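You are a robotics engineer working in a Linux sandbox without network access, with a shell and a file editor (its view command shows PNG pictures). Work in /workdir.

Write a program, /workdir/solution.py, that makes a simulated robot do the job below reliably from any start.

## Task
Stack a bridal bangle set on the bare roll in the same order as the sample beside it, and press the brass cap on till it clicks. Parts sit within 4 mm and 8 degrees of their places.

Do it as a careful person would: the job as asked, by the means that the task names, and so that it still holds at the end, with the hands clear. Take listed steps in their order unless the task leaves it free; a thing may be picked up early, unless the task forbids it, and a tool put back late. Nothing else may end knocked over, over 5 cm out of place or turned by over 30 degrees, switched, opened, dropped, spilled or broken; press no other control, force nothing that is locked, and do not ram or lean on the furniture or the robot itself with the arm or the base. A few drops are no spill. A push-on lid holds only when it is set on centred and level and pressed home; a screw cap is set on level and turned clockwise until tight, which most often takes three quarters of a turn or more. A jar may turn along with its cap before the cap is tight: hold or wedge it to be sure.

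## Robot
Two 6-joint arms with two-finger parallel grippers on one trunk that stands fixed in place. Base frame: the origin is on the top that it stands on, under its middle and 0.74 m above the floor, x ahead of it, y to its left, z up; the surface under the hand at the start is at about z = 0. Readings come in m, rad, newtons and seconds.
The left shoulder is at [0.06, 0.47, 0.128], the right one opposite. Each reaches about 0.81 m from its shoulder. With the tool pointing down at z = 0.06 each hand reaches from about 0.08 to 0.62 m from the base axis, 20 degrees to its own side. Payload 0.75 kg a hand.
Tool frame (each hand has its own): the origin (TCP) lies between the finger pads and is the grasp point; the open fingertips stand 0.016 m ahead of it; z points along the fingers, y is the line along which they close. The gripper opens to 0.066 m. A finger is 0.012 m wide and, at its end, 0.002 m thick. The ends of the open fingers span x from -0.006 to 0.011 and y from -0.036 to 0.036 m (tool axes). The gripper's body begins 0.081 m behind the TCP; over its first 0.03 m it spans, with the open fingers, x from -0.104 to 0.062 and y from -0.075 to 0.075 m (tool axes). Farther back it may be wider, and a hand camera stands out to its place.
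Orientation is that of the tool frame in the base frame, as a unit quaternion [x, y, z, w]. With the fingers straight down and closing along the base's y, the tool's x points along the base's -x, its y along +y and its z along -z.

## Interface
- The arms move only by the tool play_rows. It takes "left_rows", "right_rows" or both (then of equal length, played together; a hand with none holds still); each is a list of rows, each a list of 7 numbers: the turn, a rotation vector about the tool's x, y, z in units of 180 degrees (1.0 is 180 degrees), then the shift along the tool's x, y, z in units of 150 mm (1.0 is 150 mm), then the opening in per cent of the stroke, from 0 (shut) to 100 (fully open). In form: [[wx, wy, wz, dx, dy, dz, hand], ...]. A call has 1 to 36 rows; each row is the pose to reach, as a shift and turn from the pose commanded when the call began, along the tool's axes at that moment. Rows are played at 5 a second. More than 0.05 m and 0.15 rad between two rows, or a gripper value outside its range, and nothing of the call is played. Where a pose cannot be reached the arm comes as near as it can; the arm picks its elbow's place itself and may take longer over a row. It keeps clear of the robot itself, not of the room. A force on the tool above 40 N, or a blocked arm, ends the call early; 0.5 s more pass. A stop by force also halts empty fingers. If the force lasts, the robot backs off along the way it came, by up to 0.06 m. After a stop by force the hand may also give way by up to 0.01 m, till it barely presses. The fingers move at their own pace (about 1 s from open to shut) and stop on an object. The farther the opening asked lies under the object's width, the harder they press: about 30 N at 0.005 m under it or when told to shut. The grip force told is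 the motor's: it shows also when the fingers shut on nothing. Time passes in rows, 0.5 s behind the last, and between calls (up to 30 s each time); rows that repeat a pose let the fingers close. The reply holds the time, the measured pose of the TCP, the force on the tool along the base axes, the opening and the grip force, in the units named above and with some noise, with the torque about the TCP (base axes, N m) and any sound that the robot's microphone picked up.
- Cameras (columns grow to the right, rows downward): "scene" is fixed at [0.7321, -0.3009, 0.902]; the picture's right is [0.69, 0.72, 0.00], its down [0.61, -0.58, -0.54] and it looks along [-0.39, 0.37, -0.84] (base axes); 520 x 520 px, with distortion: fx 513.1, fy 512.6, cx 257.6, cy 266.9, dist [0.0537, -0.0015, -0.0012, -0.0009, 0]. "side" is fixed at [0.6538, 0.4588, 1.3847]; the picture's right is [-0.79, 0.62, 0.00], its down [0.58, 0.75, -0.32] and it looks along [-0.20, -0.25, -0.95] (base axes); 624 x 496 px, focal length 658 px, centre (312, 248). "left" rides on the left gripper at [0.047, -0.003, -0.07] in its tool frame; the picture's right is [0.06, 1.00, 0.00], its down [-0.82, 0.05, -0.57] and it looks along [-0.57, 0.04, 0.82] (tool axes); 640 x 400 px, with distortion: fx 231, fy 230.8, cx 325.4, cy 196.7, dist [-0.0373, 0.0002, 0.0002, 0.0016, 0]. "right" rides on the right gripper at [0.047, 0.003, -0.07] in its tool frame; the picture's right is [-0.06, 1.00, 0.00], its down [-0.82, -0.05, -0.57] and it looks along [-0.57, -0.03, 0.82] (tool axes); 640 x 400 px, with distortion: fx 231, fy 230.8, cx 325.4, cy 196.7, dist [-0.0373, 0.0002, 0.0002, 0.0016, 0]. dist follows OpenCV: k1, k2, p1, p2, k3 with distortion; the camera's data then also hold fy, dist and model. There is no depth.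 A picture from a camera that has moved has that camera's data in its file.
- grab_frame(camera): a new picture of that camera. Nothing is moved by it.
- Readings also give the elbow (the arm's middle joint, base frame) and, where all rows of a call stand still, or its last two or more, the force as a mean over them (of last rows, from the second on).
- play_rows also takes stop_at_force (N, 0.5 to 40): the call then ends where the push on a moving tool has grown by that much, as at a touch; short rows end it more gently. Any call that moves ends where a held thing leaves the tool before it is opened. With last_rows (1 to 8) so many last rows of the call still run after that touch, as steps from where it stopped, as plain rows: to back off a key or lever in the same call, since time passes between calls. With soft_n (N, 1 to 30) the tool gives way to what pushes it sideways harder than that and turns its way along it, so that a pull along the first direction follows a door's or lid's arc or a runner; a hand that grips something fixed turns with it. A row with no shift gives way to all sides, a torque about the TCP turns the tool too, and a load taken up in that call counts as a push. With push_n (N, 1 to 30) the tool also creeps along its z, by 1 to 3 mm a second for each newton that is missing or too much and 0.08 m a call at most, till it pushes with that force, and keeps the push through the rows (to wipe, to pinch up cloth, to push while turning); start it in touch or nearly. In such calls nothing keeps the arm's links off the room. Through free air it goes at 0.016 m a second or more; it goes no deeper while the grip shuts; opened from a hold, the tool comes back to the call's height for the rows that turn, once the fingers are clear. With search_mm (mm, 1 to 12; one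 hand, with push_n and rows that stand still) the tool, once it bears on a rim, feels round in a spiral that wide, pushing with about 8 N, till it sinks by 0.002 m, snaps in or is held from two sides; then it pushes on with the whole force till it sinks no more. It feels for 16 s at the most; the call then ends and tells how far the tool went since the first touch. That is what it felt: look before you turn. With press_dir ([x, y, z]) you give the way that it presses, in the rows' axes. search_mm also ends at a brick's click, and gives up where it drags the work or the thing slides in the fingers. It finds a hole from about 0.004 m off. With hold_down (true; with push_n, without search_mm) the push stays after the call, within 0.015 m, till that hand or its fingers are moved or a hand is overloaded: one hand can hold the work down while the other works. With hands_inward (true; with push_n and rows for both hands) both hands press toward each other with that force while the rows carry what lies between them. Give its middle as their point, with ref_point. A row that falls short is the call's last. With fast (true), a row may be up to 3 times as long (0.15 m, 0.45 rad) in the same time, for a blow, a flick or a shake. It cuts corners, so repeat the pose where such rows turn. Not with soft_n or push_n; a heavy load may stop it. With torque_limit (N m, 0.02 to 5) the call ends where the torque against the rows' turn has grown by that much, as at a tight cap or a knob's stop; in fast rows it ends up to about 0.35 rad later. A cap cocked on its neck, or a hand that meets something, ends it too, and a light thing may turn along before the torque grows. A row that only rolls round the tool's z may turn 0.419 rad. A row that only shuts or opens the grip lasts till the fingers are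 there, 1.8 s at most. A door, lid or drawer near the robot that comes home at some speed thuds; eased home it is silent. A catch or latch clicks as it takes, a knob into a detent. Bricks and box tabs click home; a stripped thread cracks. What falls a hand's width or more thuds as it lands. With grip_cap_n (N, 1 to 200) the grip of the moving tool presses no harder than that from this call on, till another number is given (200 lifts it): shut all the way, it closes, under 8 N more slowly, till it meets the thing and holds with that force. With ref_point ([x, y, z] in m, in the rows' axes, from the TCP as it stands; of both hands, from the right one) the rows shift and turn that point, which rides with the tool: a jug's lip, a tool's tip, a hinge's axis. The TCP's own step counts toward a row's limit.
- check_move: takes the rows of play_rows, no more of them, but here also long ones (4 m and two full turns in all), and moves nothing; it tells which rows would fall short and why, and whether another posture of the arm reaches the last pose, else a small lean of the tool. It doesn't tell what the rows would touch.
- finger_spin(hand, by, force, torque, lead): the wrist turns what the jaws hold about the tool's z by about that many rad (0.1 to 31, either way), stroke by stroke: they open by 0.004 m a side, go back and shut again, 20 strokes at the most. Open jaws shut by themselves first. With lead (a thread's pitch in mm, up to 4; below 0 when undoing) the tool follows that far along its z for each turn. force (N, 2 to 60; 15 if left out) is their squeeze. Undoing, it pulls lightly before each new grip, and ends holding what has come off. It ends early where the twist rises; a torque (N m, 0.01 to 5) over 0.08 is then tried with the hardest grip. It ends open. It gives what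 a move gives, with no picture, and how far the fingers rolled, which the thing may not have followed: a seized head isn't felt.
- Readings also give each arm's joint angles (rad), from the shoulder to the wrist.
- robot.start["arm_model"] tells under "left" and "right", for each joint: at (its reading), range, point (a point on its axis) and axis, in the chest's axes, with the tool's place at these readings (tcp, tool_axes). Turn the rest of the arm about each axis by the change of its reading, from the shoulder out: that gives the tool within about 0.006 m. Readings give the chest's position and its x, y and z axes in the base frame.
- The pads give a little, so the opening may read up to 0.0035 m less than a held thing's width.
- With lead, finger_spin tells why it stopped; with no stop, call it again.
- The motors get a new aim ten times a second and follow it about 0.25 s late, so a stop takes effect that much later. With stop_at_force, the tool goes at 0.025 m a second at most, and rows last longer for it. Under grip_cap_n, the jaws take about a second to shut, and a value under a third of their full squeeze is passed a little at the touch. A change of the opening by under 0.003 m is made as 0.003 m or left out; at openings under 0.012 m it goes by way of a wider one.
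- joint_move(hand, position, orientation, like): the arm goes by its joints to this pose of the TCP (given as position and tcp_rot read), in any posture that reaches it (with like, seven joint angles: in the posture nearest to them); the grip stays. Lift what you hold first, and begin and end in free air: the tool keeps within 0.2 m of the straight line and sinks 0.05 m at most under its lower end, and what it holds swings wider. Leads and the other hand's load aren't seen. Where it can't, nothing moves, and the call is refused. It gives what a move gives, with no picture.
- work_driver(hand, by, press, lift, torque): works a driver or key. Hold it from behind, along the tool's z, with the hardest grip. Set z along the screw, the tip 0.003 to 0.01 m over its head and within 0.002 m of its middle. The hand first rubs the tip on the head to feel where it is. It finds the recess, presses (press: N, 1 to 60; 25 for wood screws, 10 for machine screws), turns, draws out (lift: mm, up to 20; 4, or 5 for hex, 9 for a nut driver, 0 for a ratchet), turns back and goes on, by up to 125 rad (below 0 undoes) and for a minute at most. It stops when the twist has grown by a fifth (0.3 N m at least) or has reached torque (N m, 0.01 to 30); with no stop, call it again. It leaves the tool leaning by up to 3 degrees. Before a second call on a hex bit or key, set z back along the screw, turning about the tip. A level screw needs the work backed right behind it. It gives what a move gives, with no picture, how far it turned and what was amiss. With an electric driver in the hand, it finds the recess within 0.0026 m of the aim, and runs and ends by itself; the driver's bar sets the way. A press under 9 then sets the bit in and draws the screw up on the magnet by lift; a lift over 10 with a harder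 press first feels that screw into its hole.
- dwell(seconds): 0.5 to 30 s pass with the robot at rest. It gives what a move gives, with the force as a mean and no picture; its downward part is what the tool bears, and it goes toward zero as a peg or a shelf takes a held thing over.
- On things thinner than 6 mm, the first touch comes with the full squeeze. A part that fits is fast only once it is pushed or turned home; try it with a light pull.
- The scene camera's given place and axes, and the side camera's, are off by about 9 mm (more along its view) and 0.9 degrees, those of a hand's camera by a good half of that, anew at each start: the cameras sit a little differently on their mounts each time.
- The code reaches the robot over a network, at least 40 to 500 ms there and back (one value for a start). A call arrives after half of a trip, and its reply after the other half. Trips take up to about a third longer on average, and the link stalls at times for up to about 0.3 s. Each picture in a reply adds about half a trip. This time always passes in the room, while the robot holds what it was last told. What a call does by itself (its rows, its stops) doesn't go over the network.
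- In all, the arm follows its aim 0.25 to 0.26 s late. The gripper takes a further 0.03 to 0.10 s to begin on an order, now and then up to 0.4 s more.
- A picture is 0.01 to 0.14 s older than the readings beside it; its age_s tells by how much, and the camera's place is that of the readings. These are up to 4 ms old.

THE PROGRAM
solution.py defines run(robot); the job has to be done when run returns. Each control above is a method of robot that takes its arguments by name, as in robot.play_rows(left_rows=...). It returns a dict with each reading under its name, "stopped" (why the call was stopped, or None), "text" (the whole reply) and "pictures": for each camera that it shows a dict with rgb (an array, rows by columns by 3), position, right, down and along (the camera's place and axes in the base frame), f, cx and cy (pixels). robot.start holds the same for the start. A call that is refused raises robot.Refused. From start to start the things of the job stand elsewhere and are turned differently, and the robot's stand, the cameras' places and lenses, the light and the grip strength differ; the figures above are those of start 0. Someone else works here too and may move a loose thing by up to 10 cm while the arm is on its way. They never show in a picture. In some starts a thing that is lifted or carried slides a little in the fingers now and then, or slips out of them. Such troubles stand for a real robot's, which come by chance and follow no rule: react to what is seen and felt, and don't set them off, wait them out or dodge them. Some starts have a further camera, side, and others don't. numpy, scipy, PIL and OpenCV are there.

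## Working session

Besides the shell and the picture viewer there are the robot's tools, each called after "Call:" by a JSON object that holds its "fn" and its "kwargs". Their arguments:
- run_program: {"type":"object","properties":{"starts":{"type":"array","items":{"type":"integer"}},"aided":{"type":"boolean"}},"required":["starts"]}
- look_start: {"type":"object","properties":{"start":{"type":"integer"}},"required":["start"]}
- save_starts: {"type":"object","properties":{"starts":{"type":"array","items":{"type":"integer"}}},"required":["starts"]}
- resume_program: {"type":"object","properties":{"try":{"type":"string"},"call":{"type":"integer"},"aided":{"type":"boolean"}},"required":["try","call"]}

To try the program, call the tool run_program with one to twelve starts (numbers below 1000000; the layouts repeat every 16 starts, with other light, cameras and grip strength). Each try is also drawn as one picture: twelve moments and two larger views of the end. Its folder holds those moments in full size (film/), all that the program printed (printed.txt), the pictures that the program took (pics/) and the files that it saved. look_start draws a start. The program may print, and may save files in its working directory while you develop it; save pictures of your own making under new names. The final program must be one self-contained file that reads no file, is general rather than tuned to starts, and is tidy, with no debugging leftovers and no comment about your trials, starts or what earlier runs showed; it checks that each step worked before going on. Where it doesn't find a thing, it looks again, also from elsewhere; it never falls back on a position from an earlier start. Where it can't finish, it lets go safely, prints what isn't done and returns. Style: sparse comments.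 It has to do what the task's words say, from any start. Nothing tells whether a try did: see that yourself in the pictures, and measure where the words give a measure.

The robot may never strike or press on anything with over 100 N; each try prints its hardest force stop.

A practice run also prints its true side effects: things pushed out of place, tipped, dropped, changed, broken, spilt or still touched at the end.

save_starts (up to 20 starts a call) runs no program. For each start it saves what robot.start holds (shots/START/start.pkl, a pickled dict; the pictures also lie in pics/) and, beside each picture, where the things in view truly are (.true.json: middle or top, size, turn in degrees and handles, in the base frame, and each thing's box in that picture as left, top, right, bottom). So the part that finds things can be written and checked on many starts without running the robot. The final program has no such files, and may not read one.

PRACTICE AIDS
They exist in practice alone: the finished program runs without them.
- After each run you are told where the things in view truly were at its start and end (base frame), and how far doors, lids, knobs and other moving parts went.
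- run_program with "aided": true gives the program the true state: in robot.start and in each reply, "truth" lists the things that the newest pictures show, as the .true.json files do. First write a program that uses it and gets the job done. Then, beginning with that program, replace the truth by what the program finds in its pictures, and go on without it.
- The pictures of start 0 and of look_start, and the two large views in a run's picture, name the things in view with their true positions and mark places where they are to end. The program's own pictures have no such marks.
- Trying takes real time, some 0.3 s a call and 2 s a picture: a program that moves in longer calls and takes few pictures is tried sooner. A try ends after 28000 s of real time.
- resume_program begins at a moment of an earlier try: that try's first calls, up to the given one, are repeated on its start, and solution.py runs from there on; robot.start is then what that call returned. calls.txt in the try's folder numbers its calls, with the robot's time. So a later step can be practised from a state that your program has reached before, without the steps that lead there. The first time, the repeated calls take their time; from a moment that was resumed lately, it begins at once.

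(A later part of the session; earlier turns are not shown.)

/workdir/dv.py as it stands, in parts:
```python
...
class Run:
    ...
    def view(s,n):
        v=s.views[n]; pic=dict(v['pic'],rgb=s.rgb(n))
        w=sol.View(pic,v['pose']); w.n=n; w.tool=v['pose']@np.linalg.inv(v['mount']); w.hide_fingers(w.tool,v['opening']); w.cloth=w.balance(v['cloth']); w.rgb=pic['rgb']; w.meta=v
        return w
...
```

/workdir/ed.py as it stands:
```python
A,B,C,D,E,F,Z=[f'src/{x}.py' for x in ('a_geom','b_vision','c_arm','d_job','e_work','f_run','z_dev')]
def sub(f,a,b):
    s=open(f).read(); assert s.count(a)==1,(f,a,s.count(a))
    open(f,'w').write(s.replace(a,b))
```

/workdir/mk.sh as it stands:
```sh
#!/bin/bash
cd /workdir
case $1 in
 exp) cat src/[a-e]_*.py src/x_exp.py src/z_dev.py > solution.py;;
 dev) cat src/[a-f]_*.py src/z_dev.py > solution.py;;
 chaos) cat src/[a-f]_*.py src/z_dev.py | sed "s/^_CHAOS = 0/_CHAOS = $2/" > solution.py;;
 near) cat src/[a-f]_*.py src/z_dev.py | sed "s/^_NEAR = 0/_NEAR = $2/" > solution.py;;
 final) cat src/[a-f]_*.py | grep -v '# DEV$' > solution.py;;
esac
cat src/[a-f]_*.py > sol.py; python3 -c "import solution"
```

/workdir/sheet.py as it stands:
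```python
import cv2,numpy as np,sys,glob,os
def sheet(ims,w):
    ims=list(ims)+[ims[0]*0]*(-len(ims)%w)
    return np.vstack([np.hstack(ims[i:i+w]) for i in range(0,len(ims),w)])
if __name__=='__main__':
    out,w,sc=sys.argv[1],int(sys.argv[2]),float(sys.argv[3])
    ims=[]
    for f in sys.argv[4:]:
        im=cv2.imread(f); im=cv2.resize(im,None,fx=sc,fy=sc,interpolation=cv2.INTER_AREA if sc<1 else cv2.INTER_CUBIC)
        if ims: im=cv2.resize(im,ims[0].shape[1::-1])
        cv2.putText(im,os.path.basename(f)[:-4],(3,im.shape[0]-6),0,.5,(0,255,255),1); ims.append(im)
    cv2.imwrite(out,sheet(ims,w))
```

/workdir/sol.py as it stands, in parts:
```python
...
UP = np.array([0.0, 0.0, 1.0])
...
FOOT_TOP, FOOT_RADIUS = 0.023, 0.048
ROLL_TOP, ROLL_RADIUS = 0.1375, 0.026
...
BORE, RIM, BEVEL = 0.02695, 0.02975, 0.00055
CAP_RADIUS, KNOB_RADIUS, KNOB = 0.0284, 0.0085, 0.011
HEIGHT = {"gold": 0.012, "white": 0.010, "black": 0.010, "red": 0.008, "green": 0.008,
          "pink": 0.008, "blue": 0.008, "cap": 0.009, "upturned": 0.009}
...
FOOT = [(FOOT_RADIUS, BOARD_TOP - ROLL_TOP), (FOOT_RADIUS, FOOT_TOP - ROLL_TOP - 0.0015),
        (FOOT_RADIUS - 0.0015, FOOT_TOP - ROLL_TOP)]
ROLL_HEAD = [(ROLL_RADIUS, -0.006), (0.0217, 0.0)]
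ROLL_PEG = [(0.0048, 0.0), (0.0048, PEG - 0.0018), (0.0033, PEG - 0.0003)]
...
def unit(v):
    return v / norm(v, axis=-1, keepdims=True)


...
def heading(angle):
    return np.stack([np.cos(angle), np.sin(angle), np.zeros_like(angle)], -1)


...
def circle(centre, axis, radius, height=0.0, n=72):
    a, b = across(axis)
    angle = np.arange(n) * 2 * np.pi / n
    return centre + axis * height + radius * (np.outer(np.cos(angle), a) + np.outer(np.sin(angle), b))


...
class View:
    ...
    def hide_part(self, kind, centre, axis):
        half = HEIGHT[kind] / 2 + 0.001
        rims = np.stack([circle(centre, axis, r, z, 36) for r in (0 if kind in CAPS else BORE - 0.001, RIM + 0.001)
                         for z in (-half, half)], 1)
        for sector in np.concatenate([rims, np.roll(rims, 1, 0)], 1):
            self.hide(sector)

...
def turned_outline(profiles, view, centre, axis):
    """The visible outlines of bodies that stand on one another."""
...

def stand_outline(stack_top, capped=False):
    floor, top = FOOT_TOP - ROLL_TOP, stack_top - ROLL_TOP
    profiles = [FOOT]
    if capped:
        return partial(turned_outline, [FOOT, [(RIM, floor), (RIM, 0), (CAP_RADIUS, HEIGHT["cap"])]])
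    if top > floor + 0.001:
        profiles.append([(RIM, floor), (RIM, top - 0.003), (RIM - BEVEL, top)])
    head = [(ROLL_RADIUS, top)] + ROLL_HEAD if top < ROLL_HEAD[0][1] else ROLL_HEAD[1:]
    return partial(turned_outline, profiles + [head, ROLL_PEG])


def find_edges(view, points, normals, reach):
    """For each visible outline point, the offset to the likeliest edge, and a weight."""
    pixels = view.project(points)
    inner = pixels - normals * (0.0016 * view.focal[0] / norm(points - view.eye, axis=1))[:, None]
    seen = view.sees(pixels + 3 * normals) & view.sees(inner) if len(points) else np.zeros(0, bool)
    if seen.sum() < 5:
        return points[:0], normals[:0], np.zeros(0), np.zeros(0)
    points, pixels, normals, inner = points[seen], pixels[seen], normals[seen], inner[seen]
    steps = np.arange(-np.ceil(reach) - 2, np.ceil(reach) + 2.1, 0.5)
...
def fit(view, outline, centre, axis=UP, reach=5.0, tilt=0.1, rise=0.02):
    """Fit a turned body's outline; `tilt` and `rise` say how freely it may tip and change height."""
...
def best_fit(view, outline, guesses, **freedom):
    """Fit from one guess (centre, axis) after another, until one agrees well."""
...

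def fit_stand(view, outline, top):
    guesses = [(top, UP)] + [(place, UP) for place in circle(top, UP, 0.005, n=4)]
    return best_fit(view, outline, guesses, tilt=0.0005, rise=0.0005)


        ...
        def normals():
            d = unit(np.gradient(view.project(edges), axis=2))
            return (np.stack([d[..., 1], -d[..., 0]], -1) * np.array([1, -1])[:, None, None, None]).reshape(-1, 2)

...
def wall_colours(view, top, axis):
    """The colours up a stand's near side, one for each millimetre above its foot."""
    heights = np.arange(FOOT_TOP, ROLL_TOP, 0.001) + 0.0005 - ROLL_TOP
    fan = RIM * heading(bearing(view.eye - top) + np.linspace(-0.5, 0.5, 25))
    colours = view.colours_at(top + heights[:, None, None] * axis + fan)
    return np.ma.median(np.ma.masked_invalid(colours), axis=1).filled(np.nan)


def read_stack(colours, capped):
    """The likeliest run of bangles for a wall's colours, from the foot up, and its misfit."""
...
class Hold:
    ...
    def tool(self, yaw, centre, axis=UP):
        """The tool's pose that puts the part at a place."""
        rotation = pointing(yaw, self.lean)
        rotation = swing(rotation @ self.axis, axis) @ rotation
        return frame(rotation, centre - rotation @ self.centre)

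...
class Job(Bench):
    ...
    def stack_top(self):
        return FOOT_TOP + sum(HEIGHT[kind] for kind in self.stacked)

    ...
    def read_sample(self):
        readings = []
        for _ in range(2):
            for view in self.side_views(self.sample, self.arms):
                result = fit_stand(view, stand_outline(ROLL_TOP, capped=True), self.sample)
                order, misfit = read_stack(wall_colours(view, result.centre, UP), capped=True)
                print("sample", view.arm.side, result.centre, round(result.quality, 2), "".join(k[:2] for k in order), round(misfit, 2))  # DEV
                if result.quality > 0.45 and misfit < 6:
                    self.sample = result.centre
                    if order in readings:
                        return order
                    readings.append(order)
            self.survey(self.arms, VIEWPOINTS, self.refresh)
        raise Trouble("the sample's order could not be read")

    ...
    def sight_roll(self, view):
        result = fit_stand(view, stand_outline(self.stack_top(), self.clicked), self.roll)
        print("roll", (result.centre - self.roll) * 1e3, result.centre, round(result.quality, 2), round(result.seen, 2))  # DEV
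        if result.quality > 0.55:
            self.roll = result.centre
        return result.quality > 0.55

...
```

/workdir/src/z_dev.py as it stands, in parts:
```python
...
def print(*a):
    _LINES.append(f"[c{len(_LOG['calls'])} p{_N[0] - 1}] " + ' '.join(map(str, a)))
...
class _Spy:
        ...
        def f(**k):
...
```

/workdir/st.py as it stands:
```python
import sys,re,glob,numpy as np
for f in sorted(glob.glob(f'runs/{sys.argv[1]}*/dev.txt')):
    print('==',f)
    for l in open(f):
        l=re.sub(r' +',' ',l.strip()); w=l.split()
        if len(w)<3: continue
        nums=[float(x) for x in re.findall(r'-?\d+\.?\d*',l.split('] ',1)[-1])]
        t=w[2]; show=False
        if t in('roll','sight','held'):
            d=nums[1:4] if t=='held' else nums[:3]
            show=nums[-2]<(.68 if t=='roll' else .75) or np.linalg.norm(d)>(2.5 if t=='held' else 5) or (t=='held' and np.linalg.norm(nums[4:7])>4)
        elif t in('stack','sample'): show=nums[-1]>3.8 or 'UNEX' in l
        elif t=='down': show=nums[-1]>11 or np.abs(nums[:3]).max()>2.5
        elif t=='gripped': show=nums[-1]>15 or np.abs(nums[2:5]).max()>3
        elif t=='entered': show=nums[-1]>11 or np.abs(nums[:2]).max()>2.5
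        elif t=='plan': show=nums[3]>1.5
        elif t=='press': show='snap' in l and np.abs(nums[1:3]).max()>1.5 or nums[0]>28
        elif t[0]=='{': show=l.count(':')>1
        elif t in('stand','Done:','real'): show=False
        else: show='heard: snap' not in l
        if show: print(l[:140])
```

```bash
cd /workdir && python3 st.py 018 | grep -v "{'" | cut -c1-130
```

```text
== runs/018_start200/dev.txt
[c151 p56] NOTE play_rows stopped in row 13 (left hand): the held thing left the tool; the commanded pose is now the measured one 
[c153 p56] Trying again: the green bangle slipped out of the fingers.
[c156 p57] new green [0.3697 0.2384 0.0137] 1.0 0.16
[c166 p61] perched green [ -4.7426 16.3151 -14.381 ] [-0.2625 0.7756 0.5741] 0 0.91 []
[c258 p92] held red 0.0578 [ 2.0491 -0.0577 3.7181] [ 0.0861 -1.9651 -0.0364] 0.96 0.9
[c292 p105] sight red [ 17.9152 -14.5115 -11.2603] [ 0.362 -0.1821 0.0008] [-0.0231 -0.005 0.9997] 0.08 0.96
[c292 p105] Trying again: the red bangle is not where it was.
[c295 p106] new red [ 0.4088 -0.1872 0.0144] 0.96 0.17
[c303 p110] perched red [15.0419 1.7198 -4.4314] [0.891 0.2273 0.3931] 0 1.0 []
[c317 p116] AGAIN
[c320 p117] AGAIN
[c374 p132] stack gorewhregrblblgrrewhrego 3.82
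== runs/018_start201/dev.txt
== runs/018_start204/dev.txt
[c55 p24] sample right [0.226 0.2579 0.1392] 0.9 gorewhregrblblgrrewhrego 3.99
[c103 p40] sight white [ 11.1602 -7.5849 -12.825 ] [0.3648 0.4136 0.001 ] [ 0.5839 -0.0746 0.8084] 0.13 1.0
[c103 p40] Trying again: the white bangle is not where it was.
[c108 p42] new white [0.3905 0.3806 0.0144] 1.0 0.17
[c116 p45] perched white [-4.4767 4.0659 -9.3085] [-0.4619 0.3394 0.8194] 0 1.0 []
[c254 p91] held red 0.0577 [2.626 1.5361 5.9126] [ 1.7341 -0.797 -1.0843] 0.57 0.92
[c274 p98] held white 0.0593 [-2.2629 0.0725 1.17 ] [ 0.1347 -0.3993 -0.0845] 0.98 0.88
[c278 p100] roll [-0.1175 -0.5244 0.8661] [0.3301 0.1017 0.1386] 0.65 0.58
[c280 p101] AGAIN
[c283 p102] held white 0.0593 [-0.2902 0.0365 0.1826] [ 0.2221 -7.3096 -0.221 ] 0.94 0.71
[c283 p102] AGAIN
[c286 p103] AGAIN
[c289 p104] AGAIN
[c290 p104] Trying again: the white bangle caught on the roll's head.
[c297 p105] new white [ 0.2508 -0.0261 0.0147] 1.0 0.13
[c305 p109] perched white [-5.0715 -9.6581 -5.0922] [-0.2998 -0.5447 0.7832] 0 0.84 []
[c326 p116] stack gorewhregrblblgrrewh 3.91
[c334 p119] held red 0.0589 [-2.997 -0.122 2.8909] [ 0.2153 -0.6626 -0.135 ] 0.92 0.89
[c340 p122] held red 0.0589 [-0.069 0.0163 -0.5305] [ -0.2336 -10.6356 0.1881] 0.93 0.73
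[c340 p122] AGAIN
[c343 p123] AGAIN
[c346 p124] AGAIN
[c350 p125] held red 0.0589 [-0.3199 0.1368 1.3983] [ -3.1356 -11.2862 1.2567] 0.8 0.72
[c350 p125] AGAIN
[c352 p125] Trying again: the red bangle caught on the roll's head.
[c359 p126] new red [ 0.2521 -0.023 0.0139] 0.97 0.13
[c365 p129] stack gorewhregrblblgrrewh 3.91
[c367 p130] perched red [-17.4838 10.4192 -23.6132] [-0.8312 0.1723 0.5286] 0 0.91 []
[c388 p137] stack gorewhregrblblgrrewhre 4.15
[c409 p144] stack gorewhregrblblgrrewhrego 4.23
[c434 p150] stack gorewhregrblblgrrewhrego 4.36
== runs/018_start208/dev.txt
[c208 p75] new green [0.4245 0.4204 0.0126] 0.94 0.61
[c208 p75] sight green [-5.3335 8.3415 2.7191] [0.3656 0.3863 0.0158] [-0.53 -0.0353 0.8473] 0.07 1.0
[c208 p75] Trying again: the green bangle is not where it was.
[c221 p80] perched green [ -8.2917 14.943 -16.1896] [-0.3899 0.7198 0.5744] 0 1.0 []
== runs/018_start211/dev.txt
[c68 p28] held gold 0.058 [1.1732 0.2447 0.7037] [-1.1398 0.6458 0.2789] 0.73 0.83
[c210 p75] new green [0.3908 0.2981 0.0152] 0.74 0.72
[c210 p75] sight green [ 26.2868 -9.9423 -26.1758] [ 0.3943 0.3197 -0.0153] [ 0.5445 -0.4164 0.7281] 0.25 1.0
[c210 p75] Trying again: the green bangle is not where it was.
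[c215 p77] new green [0.4205 0.2606 0.014 ] 0.99 0.16
[c223 p80] perched green [-5.8174 14.8598 -7.7802] [-0.1756 0.7423 0.6467] 0 1.0 []
[c274 p97] held white 0.0586 [-2.4642 0.0051 0.7616] [ 0.3772 -0.4837 -0.2365] 0.97 0.85
== runs/018_start212/dev.txt
[c189 p73] AGAIN
[c219 p83] new red [0.3311 0.1255 0.0152] 0.72 0.72
[c219 p83] sight red [ 2.1269 -6.263 10.2564] [0.3474 0.1836 0.0237] [-0.0086 0.0405 0.9991] 0.07 1.0
[c219 p83] Trying again: the red bangle is not where it was.
[c228 p87] roll [-0.1113 6.3271 -0.2649] [0.3148 0.0334 0.1372] 0.81 1.0
[c230 p88] perched red [-17.0085 -0.9462 -16.8405] [-0.8291 -0.0997 0.5502] 0 1.0 []
== runs/018_start213/dev.txt
[c67 p28] held gold 0.0582 [-1.3346 0.1439 1.3964] [-2.2572 0.5007 0.5524] 0.74 0.84
[c124 p47] new red [0.4049 0.1792 0.0129] 0.88 0.54
[c124 p47] sight red [ 1.8439 -7.1017 12.4521] [0.3624 0.2331 0.0259] [ 0.6155 -0.0397 0.7872] 0.06 1.0
[c124 p47] Trying again: the red bangle is not where it was.
[c127 p48] new red [0.4178 0.1616 0.0137] 0.98 0.1
[c137 p52] perched red [ 2.0232 -0.7046 -9.695 ] [ 0.313 -0.0502 0.9484] 0 1.0 []
== runs/018_start214/dev.txt
[c109 p42] held white 0.0579 [ 1.6146 -0.0755 3.0002] [-0.2724 -3.4233 0.0667] 0.9 0.89
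[c172 p63] held black 0.0586 [ 2.8818 -0.1413 -0.7753] [-0.2275 -4.979 0.0557] 0.94 0.86
== runs/018_start215/dev.txt
[c91 p36] roll [-1.9779 0.4503 -0.4176] [ 0.3177 -0.0284 0.1365] 0.67 0.69
[c93 p37] roll [ 0.1442 -0.1756 -0.6216] [ 0.3179 -0.0286 0.1359] 0.67 0.75
[c95 p38] held red 0.0592 [-0.0209 0.0418 -0.1804] [-0.1347 0.5587 0.0308] 0.74 0.59
[c132 p50] roll [-2.0432 1.2943 0.5369] [ 0.3173 -0.0278 0.1376] 0.66 0.71
[c157 p59] held green 0.0594 [-0.292 -0.1437 0.1118] [-0.3952 0.6643 0.0892] 0.71 0.74
[c157 p59] AGAIN
[c160 p60] held green 0.0594 [-0.047 -0.0367 0.097 ] [-0.0065 -0.3709 0.0032] 0.72 0.73
[c176 p64] held black 0.0593 [ 2.0595 -0.0062 -0.3403] [ 0.0944 -4.8839 -0.0231] 0.93 0.89
[c180 p66] roll [-0.1959 0.3515 -0.2374] [ 0.3173 -0.028 0.1368] 0.67 0.76
[c318 p115] roll [-1.2317 6.9317 0.0689] [ 0.318 -0.0222 0.1375] 0.44 0.17
[c326 p119] roll [-2.2609 0.7195 -0.3791] [ 0.317 -0.0285 0.137 ] 0.63 0.21
```

```bash
cd /workdir && grep -E "\] (entered|roll|plan|Trying)" runs/018_start204/dev.txt | sed 's/  */ /g' | sed -n '/p9[5-9]\]/,/p125\]/p' | cut -c1-110
```

```text
[c266 p95] roll [-0.1714 -0.2055 1.4937] [0.3324 0.1044 0.1373] 0.74 1.0
[c266 p95] plan white [ 0.4325 -0.2847 0.0139] 0.73 right 0.56 2.26
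[c268 p96] plan white [ 0.4335 -0.2871 0.0126] 0.73 right 0.56 2.26
[c276 p99] roll [-2.1205 -2.1388 0.3736] [0.3303 0.1022 0.1377] 0.71 0.41
[c278 p100] roll [-0.1175 -0.5244 0.8661] [0.3301 0.1017 0.1386] 0.65 0.58
[c280 p101] entered [ 0.2027 0.0015 -1.2853] [-0.0202 -0.0388 0.999 ] 5.5
[c283 p102] entered [ 0.012 -0.4855 -4.1542] [-0.0587 -0.1193 0.9911] 6.2
[c286 p103] entered [-0.4463 -1.0811 -0.5036] [-0.0047 -0.0136 0.9999] 5.1
[c289 p104] entered [-0.8756 -1.6364 -0.4387] [ 0.0009 -0.009 1. ] 4.7
[c290 p104] Trying again: the white bangle caught on the roll's head.
[c303 p108] roll [ 0.5062 -2.1 0.6761] [0.332 0.1037 0.1382] 0.81 1.0
[c305 p109] plan white [ 0.2508 -0.0261 0.0147] 0.01 left 0.24 -1.2
[c308 p110] plan white [ 0.2515 -0.0258 0.0142] 0.01 left 0.24 -1.2
[c316 p113] roll [-0.0345 0.8784 -1.689 ] [0.332 0.1045 0.1365] 0.82 0.76
[c318 p114] roll [ 0.2611 -0.3288 -0.2002] [0.3323 0.1042 0.1363] 0.86 0.78
[c320 p115] entered [-0.2582 0.2258 -6.2228] [ 0.0065 -0.0053 1. ] 3.6
[c326 p116] roll [-0.2407 -0.0334 1.3449] [0.332 0.1042 0.1376] 0.78 1.0
[c326 p116] plan red [ 0.4714 -0.1464 0.013 ] 0.65 right 0.56 1.27
[c328 p117] plan red [ 0.4715 -0.1477 0.0107] 0.65 right 0.56 1.26
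[c336 p120] roll [-1.6258 -2.3186 0.7296] [0.3304 0.1019 0.1384] 0.85 0.46
[c338 p121] roll [-0.1236 -0.8912 0.4388] [0.3303 0.101 0.1388] 0.74 0.63
[c340 p122] entered [-0.6084 -0.8539 -4.1607] [-0.0787 -0.1766 0.9811] 6.0
[c343 p123] entered [-0.754 -2.0989 1.2891] [-0.008 -0.0185 0.9998] 6.3
[c346 p124] entered [-0.5565 -1.7437 -0.386 ] [-0.0043 -0.0108 0.9999] 6.1
[c350 p125] entered [-0.8642 -2.2438 -6.9243] [-0.0273 -0.2051 0.9784] 4.8
```

```bash
cd /workdir && cat > t24.py <<'E'
from dv import *
from sol import *
import re
rows=[]
def head(view,c,a):
    return turned_outline([ROLL_HEAD[1:],ROLL_PEG],view,c,a)
ims=[]
for d in sorted(glob.glob('runs/01[78]_*')):
    r=Run(d[5:])
    ns=[int(re.search(r' p(\d+)\]',l).group(1)) for l in open(d+'/dev.txt') if '] entered' in l]
    ag=[int(re.search(r' p(\d+)\]',l).group(1)) for l in open(d+'/dev.txt') if '] AGAIN' in l]
    for n in ns:
        v=r.view(n)
        h=[f for f in r.log['fits'] if f['n']==n][-1]
        rl=[f for f in r.log['fits'] if f['n']<n and f['tag']=='sight_roll'][-1]['r'][0]
        kind=h['what'][1][0]
        hc,ha=h['r'][:2]
        v.hide_part(kind,hc,ha)
        res=fit(v,head,rl,UP,reach=8.0,tilt=0.0005,rise=0.002)
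        z=v.tool[:3,2]; lean=np.arccos(-z[2]); fw=-v.tool[:3,0].copy(); fw[2]=0; fw=unit(fw); sd=np.cross(UP,fw)
        B=np.array([fw,sd,UP])
        rows.append((d[5:],n,v.meta['side'],kind,lean,B@(res.centre-rl)*1e3,B@(res.centre-hc)*1e3,res.quality,res.seen,n in ag))
pickle.dump(rows,open('/tmp/t24.pkl','wb'))
for x in rows:
    if x[-1]: print(x[0],x[1],x[2],x[3],round(x[4],2),x[5].round(1),x[6].round(1),round(x[7],2),round(x[8],2))
for lo,hi in((0,.3),(.3,.45),(.45,.6),(.6,1)):
    s=[x for x in rows if lo<=x[4]<hi and not x[-1] and x[7]>.6]
    if s: print(lo,hi,len(s),len([x for x in rows if lo<=x[4]<hi]),'vs prior',np.mean([x[5] for x in s],0).round(2),np.std([x[5] for x in s],0).round(2),'vs ring',np.mean([x[6] for x in s],0).round(2),np.std([x[6] for x in s],0).round(2),np.mean([x[7] for x in s]).round(2))
E
python3 t24.py
```

```text
017_start204 94 right white 0.57 [ 5.   0.  -2.3] [ 7.1 -0.4 -0. ] 0.95 0.55
017_start204 95 right white 0.44 [ 4.7  0.1 -2.5] [ 6.5 -0.2 -3.8] 0.97 0.45
017_start204 96 right white 0.42 [ 4.5  0.3 -2.5] [ 6.2 -0.2 -3.4] 0.99 0.57
017_start204 97 right white 0.41 [ 4.5  0.3 -2.6] [ 6.6  0.2 -3.3] 0.98 0.58
017_start210 31 left gold 0.24 [ 1.   0.1 -0.6] [1.2 0.6 6.8] 1.0 0.46
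018_start200 116 right red 0.33 [ 2.3 -0.1 -1.6] [ 3.5 -0.2 -0.4] 0.99 0.67
018_start200 117 right red 0.33 [ 2.2 -0.3 -1.8] [ 3.4 -0.5 -0.1] 0.95 0.66
018_start204 101 right white 0.57 [ 4.1 -0.8 -1.9] [ 4.9 -0.6 -0.6] 1.0 0.36
018_start204 102 right white 0.53 [ 3.9 -0.7 -1.6] [ 4.5 -0.5  2.6] 0.81 0.52
018_start204 103 right white 0.41 [ 4.3 -0.8 -2.5] [ 4.8 -0.7 -2. ] 1.0 0.52
018_start204 104 right white 0.4 [ 4.2 -0.6 -2.4] [ 4.6 -0.6 -1.9] 0.97 0.48
018_start204 122 right red 0.56 [ 4.3 -0.3 -1.8] [ 6.2 -0.5  2.4] 0.75 0.54
018_start204 123 right red 0.38 [ 4.8 -0.2 -2.6] [ 7.2 -0.1 -3.8] 0.98 0.63
018_start204 124 right red 0.36 [ 4.6 -0.2 -2.8] [ 5.7  0.  -2.4] 1.0 0.61
018_start204 125 right red 0.35 [ 4.6 -0.2 -2.5] [ 5.5 -0.1  4.4] 0.93 0.52
018_start212 73 right black 0.24 [ 1.6 -0.5 -1.5] [ 1.6 -0.9 -0.5] 0.99 0.64
018_start215 59 left green 0.22 [ 1.6 -0.4 -2. ] [ 2.2 -0.5 -0.2] 0.96 0.68
0 0.3 160 163 vs prior [ 1.32  0.05 -1.13] [0.39 0.26 0.41] vs ring [2.17 0.21 4.98] [0.6  0.71 1.33] 0.97
0.3 0.45 26 36 vs prior [ 1.88  0.   -1.11] [0.57 0.23 0.45] vs ring [2.75 0.1  5.54] [0.79 0.65 2.07] 0.89
0.45 0.6 21 27 vs prior [ 1.96  0.04 -0.76] [0.68 0.24 0.47] vs ring [2.92 0.2  5.74] [0.69 0.66 1.44] 0.92
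0.6 1 3 4 vs prior [ 0.8  -2.72 -0.2 ] [1.57 4.53 0.3 ] vs ring [ 1.64 -2.86  5.43] [0.9  4.82 0.72] 0.9
```

```bash
cd /workdir && python3 dv.py 018_start204 3 3 230,20,430,210 99 100 121 && cp v/o.png v/o1.png
```

```text
(no output)
```

View /workdir/v/o1.png

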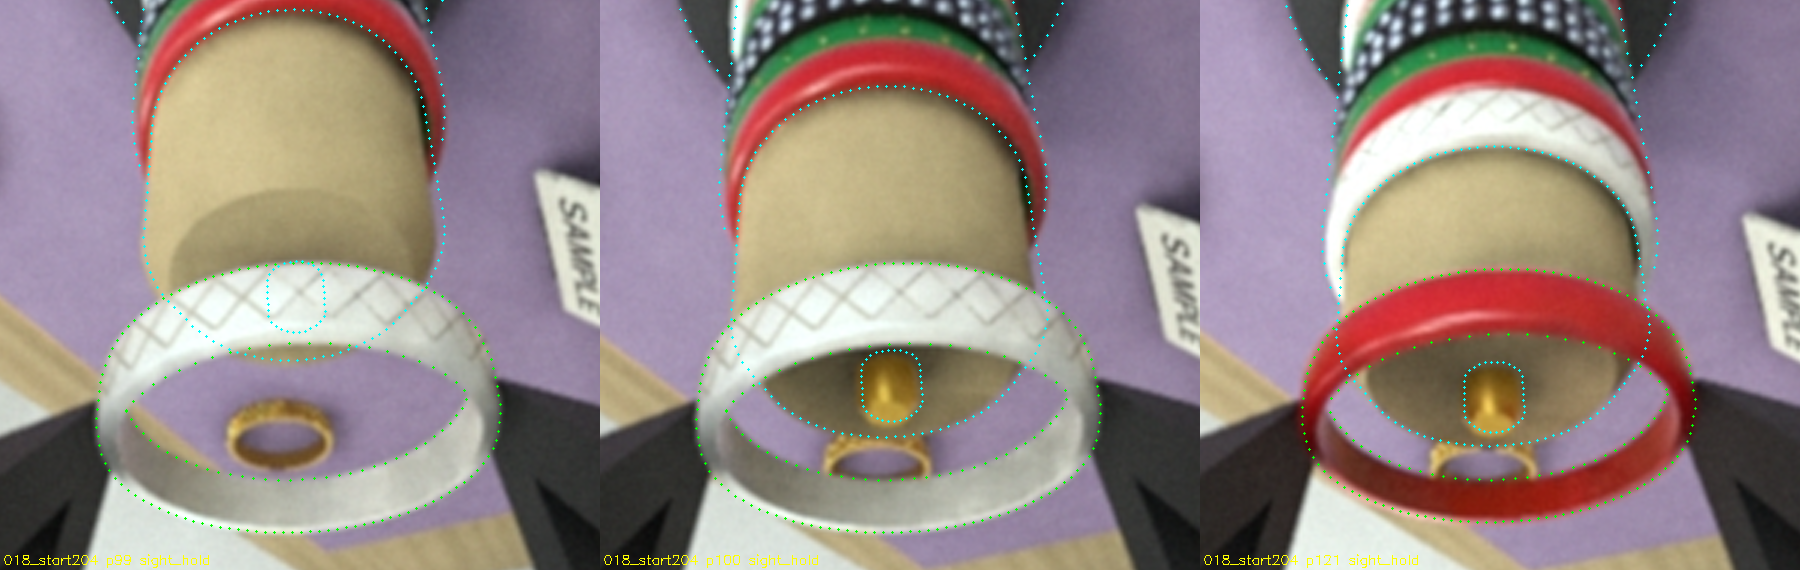

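```bash
cd /workdir && cat > t25.py <<'E'
from dv import *
from sol import *
import re
from multiprocessing import Pool
def head(view,c,a):
    return turned_outline([ROLL_HEAD[1:],ROLL_PEG],view,c,a)
VAR=[(0.0005,0.0005),(0.0005,0.003),(0.002,0.0005),(0.002,0.002),(0.005,0.003),(0.02,0.003),(0.02,0.0002),(0.0005,0.0001)]
def one(d):
    rows=[]
    r=Run(d[5:])
    ns=[int(re.search(r' p(\d+)\]',l).group(1)) for l in open(d+'/dev.txt') if '] entered' in l]
    ag=[int(re.search(r' p(\d+)\]',l).group(1)) for l in open(d+'/dev.txt') if '] AGAIN' in l]
    for n in ns:
        if n-1 in ns: continue
        v=r.view(n)
        h=[f for f in r.log['fits'] if f['n']==n][-1]
        rf=[f for f in r.log['fits'] if f['n']<n and f['tag']=='sight_roll'][-2:]
        kind=h['what'][1][0]
        v.hide_part(kind,*h['r'][:2])
        res=fit(v,head,rf[-1]['r'][0],UP,reach=8.0,tilt=0.0005,rise=0.002)
        if res.quality<.75: continue
        z=v.tool[:3,2]; lean=np.arccos(-z[2]); fw=-v.tool[:3,0].copy(); fw[2]=0; fw=unit(fw); B=np.array([fw,np.cross(UP,fw),UP])
        ws=[]
        for f in rf:
            w=r.view(f['n']); hh=[g for g in r.log['fits'] if g['n']==f['n']][0]; w.hide_part(kind,*hh['r'][:2]); ws.append(w)
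        out=[]
        for tilt,rise in VAR:
            c=rf[0]['c0']
            for w,f in zip(ws,rf):
                o=partial(turned_outline,*f['what'][1])
                x=best_fit(w,o,[(c,UP)]+[(p,UP) for p in circle(c,UP,0.005,n=4)],tilt=tilt,rise=rise); c=x.centre
            out.append(np.r_[B@(res.centre-c)*1e3,x.quality,np.degrees(B@x.axis)[:2]])
        rows.append((d[5:],n,v.meta['side'],kind,lean,np.array(out),n in ag))
    return rows
if __name__=='__main__':
    rows=sum(Pool(2).map(one,sorted(glob.glob('runs/01[78]_*'))),[])
    pickle.dump(rows,open('/tmp/t25.pkl','wb'))
    for lo,hi in((0,.3),(.3,.45),(.45,1)):
        s=np.array([x[5] for x in rows if lo<=x[4]<hi]); print(lo,hi,len(s))
        for i,vr in enumerate(VAR): print('  ',vr,s[:,i].mean(0).round(2),s[:,i].std(0).round(2),'range',s[:,i,0].min().round(1),s[:,i,0].max().round(1),'minq',s[:,i,3].min().round(2))
    for x in rows:
        if x[-1]: print(x[:4],round(x[4],2),x[5][:,0].round(1))
E
OMP_NUM_THREADS=1 python3 t25.py
```

```text
0 0.3 159
   (0.0005, 0.0005) [ 1.31  0.05 -1.12  0.84 -0.    0.  ] [0.39 0.26 0.41 0.07 0.01 0.02] range 0.5 2.6 minq 0.67
   (0.0005, 0.003) [ 1.25  0.05 -1.05  0.84 -0.    0.  ] [0.36 0.25 0.36 0.07 0.01 0.02] range 0.5 2.3 minq 0.68
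   (0.002, 0.0005) [ 1.36  0.05 -1.16  0.85 -0.06 -0.  ] [0.35 0.23 0.35 0.07 0.06 0.11] range 0.7 2.5 minq 0.72
   (0.002, 0.002) [ 1.3   0.05 -1.08  0.85 -0.05  0.  ] [0.34 0.22 0.33 0.07 0.06 0.11] range 0.6 2.4 minq 0.72
   (0.005, 0.003) [ 1.39  0.05 -1.16  0.85 -0.1  -0.  ] [0.37 0.21 0.36 0.06 0.17 0.15] range 0.5 2.8 minq 0.74
   (0.02, 0.003) [ 1.47  0.06 -1.22  0.86 -0.16 -0.01] [0.53 0.22 0.48 0.06 0.29 0.17] range 0.3 5.0 minq 0.75
   (0.02, 0.0002) [ 1.83  0.1  -1.6   0.85 -0.33 -0.02] [0.53 0.27 0.45 0.06 0.29 0.16] range 0.8 4.7 minq 0.74
   (0.0005, 0.0001) [ 1.69  0.09 -1.69  0.81 -0.01  0.  ] [0.46 0.3  0.54 0.08 0.01 0.01] range 0.7 4.2 minq 0.61
0.3 0.45 23
   (0.0005, 0.0005) [ 1.92  0.   -1.1   0.83  0.    0.  ] [0.54 0.22 0.45 0.05 0.   0.01] range 0.8 3.3 minq 0.74
   (0.0005, 0.003) [ 1.9   0.   -1.08  0.83  0.    0.  ] [0.55 0.22 0.45 0.05 0.   0.01] range 0.8 3.3 minq 0.74
   (0.002, 0.0005) [ 1.87 -0.01 -1.08  0.84  0.06 -0.  ] [0.54 0.19 0.45 0.04 0.07 0.1 ] range 0.9 3.3 minq 0.74
   (0.002, 0.002) [ 1.87 -0.01 -1.07  0.84  0.06 -0.  ] [0.55 0.19 0.45 0.04 0.07 0.09] range 0.8 3.3 minq 0.75
   (0.005, 0.003) [ 1.79 -0.   -1.06  0.85  0.23 -0.02] [0.55 0.17 0.45 0.05 0.24 0.15] range 1.0 3.4 minq 0.76
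   (0.02, 0.003) [ 1.69 -0.   -1.01  0.85  0.44 -0.04] [0.57 0.17 0.45 0.05 0.47 0.18] range 0.8 3.4 minq 0.77
   (0.02, 0.0002) [ 1.98 -0.01 -1.29  0.85  0.42 -0.04] [0.59 0.17 0.45 0.05 0.54 0.18] range 1.0 3.3 minq 0.75
   (0.0005, 0.0001) [ 2.24 -0.03 -1.46  0.81  0.   -0.  ] [0.59 0.22 0.44 0.07 0.01 0.01] range 1.3 3.4 minq 0.68
0.45 1 25
   (0.0005, 0.0005) [ 2.18  0.03 -0.82  0.83  0.   -0.  ] [1.04 0.34 0.57 0.06 0.   0.01] range 0.8 5.0 minq 0.65
   (0.0005, 0.003) [ 2.19  0.03 -0.83  0.83  0.   -0.  ] [1.1  0.33 0.65 0.06 0.   0.01] range 0.7 5.2 minq 0.69
   (0.002, 0.0005) [ 2.16  0.04 -0.81  0.83  0.01 -0.02] [1.06 0.32 0.58 0.06 0.04 0.07] range 0.8 5.0 minq 0.67
   (0.002, 0.002) [ 2.16  0.04 -0.82  0.83  0.01 -0.02] [1.12 0.32 0.66 0.06 0.04 0.07] range 0.7 5.2 minq 0.69
   (0.005, 0.003) [ 2.13  0.04 -0.8   0.84  0.02 -0.02] [1.14 0.31 0.66 0.06 0.2  0.14] range 0.5 5.2 minq 0.68
   (0.02, 0.003) [ 2.14  0.04 -0.78  0.84 -0.07 -0.03] [1.25 0.25 0.63 0.06 0.72 0.29] range 0.4 5.3 minq 0.7
   (0.02, 0.0002) [ 2.43  0.05 -0.94  0.82 -0.21 -0.03] [1.11 0.28 0.48 0.05 0.69 0.31] range 1.1 5.0 minq 0.69
   (0.0005, 0.0001) [ 2.61  0.09 -1.1   0.76 -0.   -0.  ] [0.93 0.47 0.55 0.08 0.   0.01] range 1.3 4.7 minq 0.59
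('017_start204', 94, 'right', 'white') 0.57 [5.  5.2 5.  5.2 5.2 5.3 5.  4.7]
('017_start210', 31, 'left', 'gold') 0.24 [1.  1.  1.1 1.1 1.3 1.3 1.4 1.2]
('018_start200', 116, 'right', 'red') 0.33 [2.3 2.3 2.3 2.3 2.2 2.1 1.9 2. ]
('018_start204', 101, 'right', 'white') 0.57 [4.1 4.4 4.2 4.4 4.4 5.1 4.5 3.5]
('018_start204', 122, 'right', 'red') 0.56 [4.3 4.4 4.3 4.4 4.3 4.3 3.8 3.5]
('018_start212', 73, 'right', 'black') 0.24 [1.6 1.5 1.9 1.1 1.3 1.7 2.7 2.2]
('018_start215', 59, 'left', 'green') 0.22 [1.6 1.1 1.4 0.6 0.5 0.3 1.2 1.8]
```

```bash
cd /workdir && sed -e 's/^VAR=.*/VAR=[(0.0005,0.0005,0),(0.0005,0.0005,1),(0.002,0.002,1),(0.002,0.0005,1),(0.002,0.0005,2),(0.002,0.002,2),(0.005,0.002,2)]/' -e 's/for tilt,rise in VAR/for tilt,rise,mode in VAR/' -e "s/o=partial(turned_outline,\*f\['what'\]\[1\])/o=partial(outl,mode,*f['what'][1])/" t25.py > t26.py && python3 - <<'E'
s=open('/workdir/t26.py').read()
s=s.replace("def one(d):",'''def outl(mode,prof,view,c,a):
    cs=turned_outline(prof,view,c,a)
    if mode>=1 and len(prof)==4:
        p,n=cs[1]; k=(p-c)@a>prof[2][0][1]+0.001; cs[1]=(p[k],n[k])
    if mode>=2 and len(prof)==4: del cs[2]
    return cs
def one(d):''')
open('/workdir/t26.py','w').write(s)
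E
OMP_NUM_THREADS=1 python3 t26.py
```

```text
0 0.3 159
   (0.0005, 0.0005, 0) [ 1.31  0.05 -1.12  0.84 -0.    0.  ] [0.39 0.26 0.41 0.07 0.01 0.02] range 0.5 2.6 minq 0.67
   (0.0005, 0.0005, 1) [ 1.2   0.05 -1.02  0.88 -0.01  0.  ] [0.32 0.25 0.34 0.06 0.01 0.02] range 0.4 2.2 minq 0.73
   (0.002, 0.002, 1) [ 1.22  0.05 -1.01  0.89 -0.05  0.  ] [0.29 0.22 0.3  0.05 0.06 0.11] range 0.4 2.1 minq 0.77
   (0.002, 0.0005, 1) [ 1.26  0.05 -1.07  0.89 -0.06  0.  ] [0.29 0.22 0.3  0.05 0.06 0.11] range 0.6 2.2 minq 0.77
   (0.002, 0.0005, 2) [ 1.27  0.06 -1.07  0.96 -0.03  0.  ] [0.28 0.22 0.29 0.02 0.04 0.11] range 0.3 2.1 minq 0.9
   (0.002, 0.002, 2) [ 1.22  0.06 -1.01  0.96 -0.02  0.  ] [0.28 0.22 0.3  0.02 0.04 0.11] range 0.1 2.1 minq 0.9
   (0.005, 0.002, 2) [ 1.26  0.06 -1.04  0.96 -0.06  0.  ] [0.27 0.21 0.3  0.02 0.11 0.16] range 0.2 2.0 minq 0.91
0.3 0.45 23
   (0.0005, 0.0005, 0) [ 1.92  0.   -1.1   0.83  0.    0.  ] [0.54 0.22 0.45 0.05 0.   0.01] range 0.8 3.3 minq 0.74
   (0.0005, 0.0005, 1) [ 1.72 -0.02 -0.97  0.87  0.    0.  ] [0.5  0.2  0.34 0.04 0.   0.01] range 0.9 3.7 minq 0.79
   (0.002, 0.002, 1) [ 1.62 -0.02 -0.89  0.87  0.05 -0.  ] [0.41 0.17 0.36 0.04 0.05 0.09] range 0.9 3.0 minq 0.79
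   (0.002, 0.0005, 1) [ 1.7  -0.02 -0.96  0.87  0.05 -0.  ] [0.44 0.17 0.33 0.04 0.05 0.09] range 1.1 3.5 minq 0.78
   (0.002, 0.0005, 2) [ 1.41 -0.01 -0.72  0.96  0.03  0.  ] [0.3  0.16 0.33 0.02 0.03 0.1 ] range 0.9 1.9 minq 0.92
   (0.002, 0.002, 2) [ 1.33 -0.01 -0.64  0.96  0.03  0.  ] [0.3  0.16 0.36 0.02 0.03 0.1 ] range 0.9 1.9 minq 0.92
   (0.005, 0.002, 2) [ 1.3  -0.01 -0.63  0.96  0.12  0.  ] [0.29 0.15 0.35 0.02 0.11 0.15] range 0.8 1.8 minq 0.92
0.45 1 25
   (0.0005, 0.0005, 0) [ 2.18  0.03 -0.82  0.83  0.   -0.  ] [1.04 0.34 0.57 0.06 0.   0.01] range 0.8 5.0 minq 0.65
   (0.0005, 0.0005, 1) [ 1.64  0.07 -0.59  0.85  0.   -0.  ] [0.47 0.29 0.45 0.06 0.   0.01] range 0.8 2.4 minq 0.67
   (0.002, 0.002, 1) [ 1.55  0.07 -0.53  0.86  0.03 -0.02] [0.53 0.25 0.5  0.06 0.02 0.08] range 0.6 2.4 minq 0.73
   (0.002, 0.0005, 1) [ 1.63  0.09 -0.59  0.85  0.02 -0.02] [0.49 0.28 0.46 0.06 0.02 0.08] range 0.8 2.5 minq 0.72
   (0.002, 0.0005, 2) [ 1.45  0.08 -0.48  0.96  0.02 -0.02] [0.5  0.25 0.44 0.02 0.01 0.07] range 0.1 2.3 minq 0.88
   (0.002, 0.002, 2) [ 1.38  0.07 -0.42  0.96  0.02 -0.02] [0.55 0.25 0.47 0.03 0.01 0.07] range -0.3 2.3 minq 0.88
   (0.005, 0.002, 2) [ 1.37  0.08 -0.44  0.96  0.09 -0.03] [0.53 0.24 0.47 0.03 0.06 0.12] range -0.1 2.2 minq 0.88
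('017_start204', 94, 'right', 'white') 0.57 [5.  2.1 2.  2.1 1.8 1.7 1.6]
('017_start210', 31, 'left', 'gold') 0.24 [1.  1.  1.1 1.1 1.1 1.1 1.2]
('018_start200', 116, 'right', 'red') 0.33 [2.3 1.3 0.9 1.5 1.  0.9 0.9]
('018_start204', 101, 'right', 'white') 0.57 [4.1 1.3 1.8 1.6 1.2 1.2 1.2]
('018_start204', 122, 'right', 'red') 0.56 [ 4.3  1.6  0.6  1.2  0.1 -0.3 -0.1]
('018_start212', 73, 'right', 'black') 0.24 [1.6 0.6 0.6 0.7 1.  0.9 0.9]
('018_start215', 59, 'left', 'green') 0.22 [1.6 1.  0.4 0.6 0.3 0.1 0.2]
```

```bash
cd /workdir && rm -rf src_018 && cp -r src src_018 && python3 - <<'E'
from ed import *
s=open(B).read()
a=s.index("def stand_outline("); b=s.index("def find_edges(")
s=s[:a]+'''def stand_outline(stack_top, capped, view, centre, axis):
    floor, top = FOOT_TOP - ROLL_TOP, stack_top - ROLL_TOP
    if capped:
        return turned_outline([FOOT, [(RIM, floor), (RIM, 0), (CAP_RADIUS, HEIGHT["cap"])]], view, centre, axis)
    stack = [(RIM, floor), (RIM, top - 0.003), (RIM - BEVEL, top)]
    if top > ROLL_HEAD[0][1]:
        return turned_outline([FOOT, stack, ROLL_HEAD[1:], ROLL_PEG], view, centre, axis)
    # The bangles sit loosely, so only the roll's own edges count while enough of them show.
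    peg, (points, normals), _, foot = turned_outline([FOOT, stack, [(ROLL_RADIUS, top)] + ROLL_HEAD, ROLL_PEG],
                                                     view, centre, axis)
    own = (points - centre) @ axis > top + 0.001
    return [peg, (points[own], normals[own]), foot]


'''+s[b:]
open(B,'w').write(s)
sub(B,'''def fit_stand(view, outline, top):
    guesses = [(top, UP)] + [(place, UP) for place in circle(top, UP, 0.005, n=4)]
    return best_fit(view, outline, guesses, tilt=0.0005, rise=0.0005)''','''def fit_stand(view, top, stack_top, capped):
    guesses = [(top, UP)] + [(place, UP) for place in circle(top, UP, 0.005, n=4)]
    return best_fit(view, partial(stand_outline, stack_top, capped), guesses, tilt=0.002, rise=0.0005)''')
sub(E,"fit_stand(view, stand_outline(ROLL_TOP, capped=True), self.sample)","fit_stand(view, self.sample, ROLL_TOP, capped=True)")
sub(E,"fit_stand(view, stand_outline(self.stack_top(), self.clicked), self.roll)","fit_stand(view, self.roll, self.stack_top(), self.clicked)")
E
./mk.sh dev
cat > t27.py <<'E'
from dv import *
from sol import *
from multiprocessing import Pool
def one(d):
    rows=[]; r=Run(d[5:])
    for f in r.log['fits']:
        if f['tag'] not in('sight_roll','read_sample'): continue
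        w=r.view(f['n']); hh=[g for g in r.log['fits'] if g['n']==f['n']][0]; what='side'
        if hh['tag']=='sight_hold':
            kind=hh['what'][1][0]; w.hide_part(kind,*hh['r'][:2]); what='cap' if kind=='cap' else 'ring'
        prof=f['what'][1][0]
        capped=len(prof)==2
        st=ROLL_TOP if capped else FOOT_TOP if len(prof)==3 else prof[1][2][1]+ROLL_TOP
        x=fit_stand(w,f['c0'],st,capped)
        same=None
        if what=='side':
            a,b=read_stack(wall_colours(w,x.centre,UP),capped),read_stack(wall_colours(w,f['r'][0],UP),capped)
            same=(a[0]==b[0],a[1],b[1])
        fw=unit((x.centre-w.eye)*[1,1,0]); Bm=np.array([fw,np.cross(UP,fw),UP])
        # a wrong belief must be refused
        bad=max(fit_stand(w,f['c0']+0.05*heading(np.array(f['n']*1.0)),st,capped).quality,0) if f['n']%3==0 else 0
        rows.append((d[5:],f['n'],what,round(st,3),Bm@(x.centre-f['r'][0])*1e3,x.quality,f['r'][2],same,bad))
    return rows
if __name__=='__main__':
    rows=sum(Pool(2).map(one,sorted(glob.glob('runs/01[78]_*'))),[])
    for what in('side','ring','cap'):
      for lo,hi in((0,.024),(.024,.1),(.1,.13),(.13,.136),(.136,1)):
        s=[x for x in rows if x[2]==what and lo<=x[3]<hi]
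        if not s: continue
        D=np.array([x[4] for x in s]); print(what,lo,len(s),D.mean(0).round(2),D.std(0).round(2),abs(D).max(0).round(1),'q',round(min(x[5] for x in s),2),round(min(x[6] for x in s),2),'bad',round(max(x[8] for x in s),2), (sum(not x[7][0] for x in s),round(max(x[7][1] for x in s),2),round(max(x[7][2] for x in s),2)) if what=='side' else '')
    for x in rows:
        if abs(x[4]).max()>2.5 or x[8]>.5: print(x[:4],x[4].round(1),round(x[5],2),round(x[6],2),round(x[8],2))
E
OMP_NUM_THREADS=1 python3 t27.py
```

```text
side 0 1 [ 0.08 -0.08  0.04] [0. 0. 0.] [0.1 0.1 0. ] q 0.99 0.99 bad 0.2 (0, np.float64(1.04), np.float64(1.05))
side 0.024 157 [-0.02 -0.03  0.05] [0.06 0.11 0.08] [0.2 0.3 0.3] q 0.89 0.71 bad 0.44 (0, np.float64(3.45), np.float64(3.45))
side 0.1 53 [-0.17 -0.01  0.27] [0.15 0.13 0.24] [0.6 0.4 0.9] q 0.93 0.7 bad 0.39 (0, np.float64(4.18), np.float64(4.15))
side 0.13 16 [ 0.12 -0.04 -0.02] [0.05 0.07 0.03] [0.2 0.2 0.1] q 0.78 0.79 bad 0.28 (0, np.float64(4.24), np.float64(4.23))
side 0.136 58 [ 0.03 -0.03 -0.01] [0.04 0.1  0.03] [0.1 0.3 0.1] q 0.66 0.63 bad 0.47 (0, np.float64(4.36), np.float64(4.36))
ring 0 40 [-0.17 -0.01  0.12] [0.1  0.1  0.08] [0.4 0.3 0.3] q 0.93 0.88 bad 0.33 
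ring 0.024 294 [ 0.07 -0.   -0.08] [0.34 0.08 0.28] [1.7 0.4 1.5] q 0.88 0.66 bad 0.42 
ring 0.1 105 [ 0.51 -0.02 -0.26] [0.88 0.2  0.45] [3.4 0.9 1.5] q 0.89 0.65 bad 0.6 
cap 0.13 33 [-0.01 -0.02  0.01] [0.09 0.1  0.05] [0.3 0.2 0.2] q 0.44 0.44 bad 0.29 
('017_start202', 93, 'ring', 0.105) [ 2.9 -0.8 -1.1] 0.92 0.72 0.32
('017_start202', 94, 'ring', 0.105) [ 2.9 -0.8 -1. ] 0.89 0.67 0
('017_start204', 93, 'ring', 0.105) [ 3.1  0.  -1.4] 0.95 0.76 0.25
('017_start210', 93, 'ring', 0.105) [ 0.3  0.1 -0.2] 0.9 0.85 0.53
('017_start210', 108, 'ring', 0.123) [ 0.2  0.1 -0.2] 1.0 0.86 0.6
('018_start204', 100, 'ring', 0.105) [ 2.7 -0.7 -1.3] 0.99 0.65 0
('018_start204', 121, 'ring', 0.115) [ 3.4 -0.3 -1.5] 0.95 0.74 0
```

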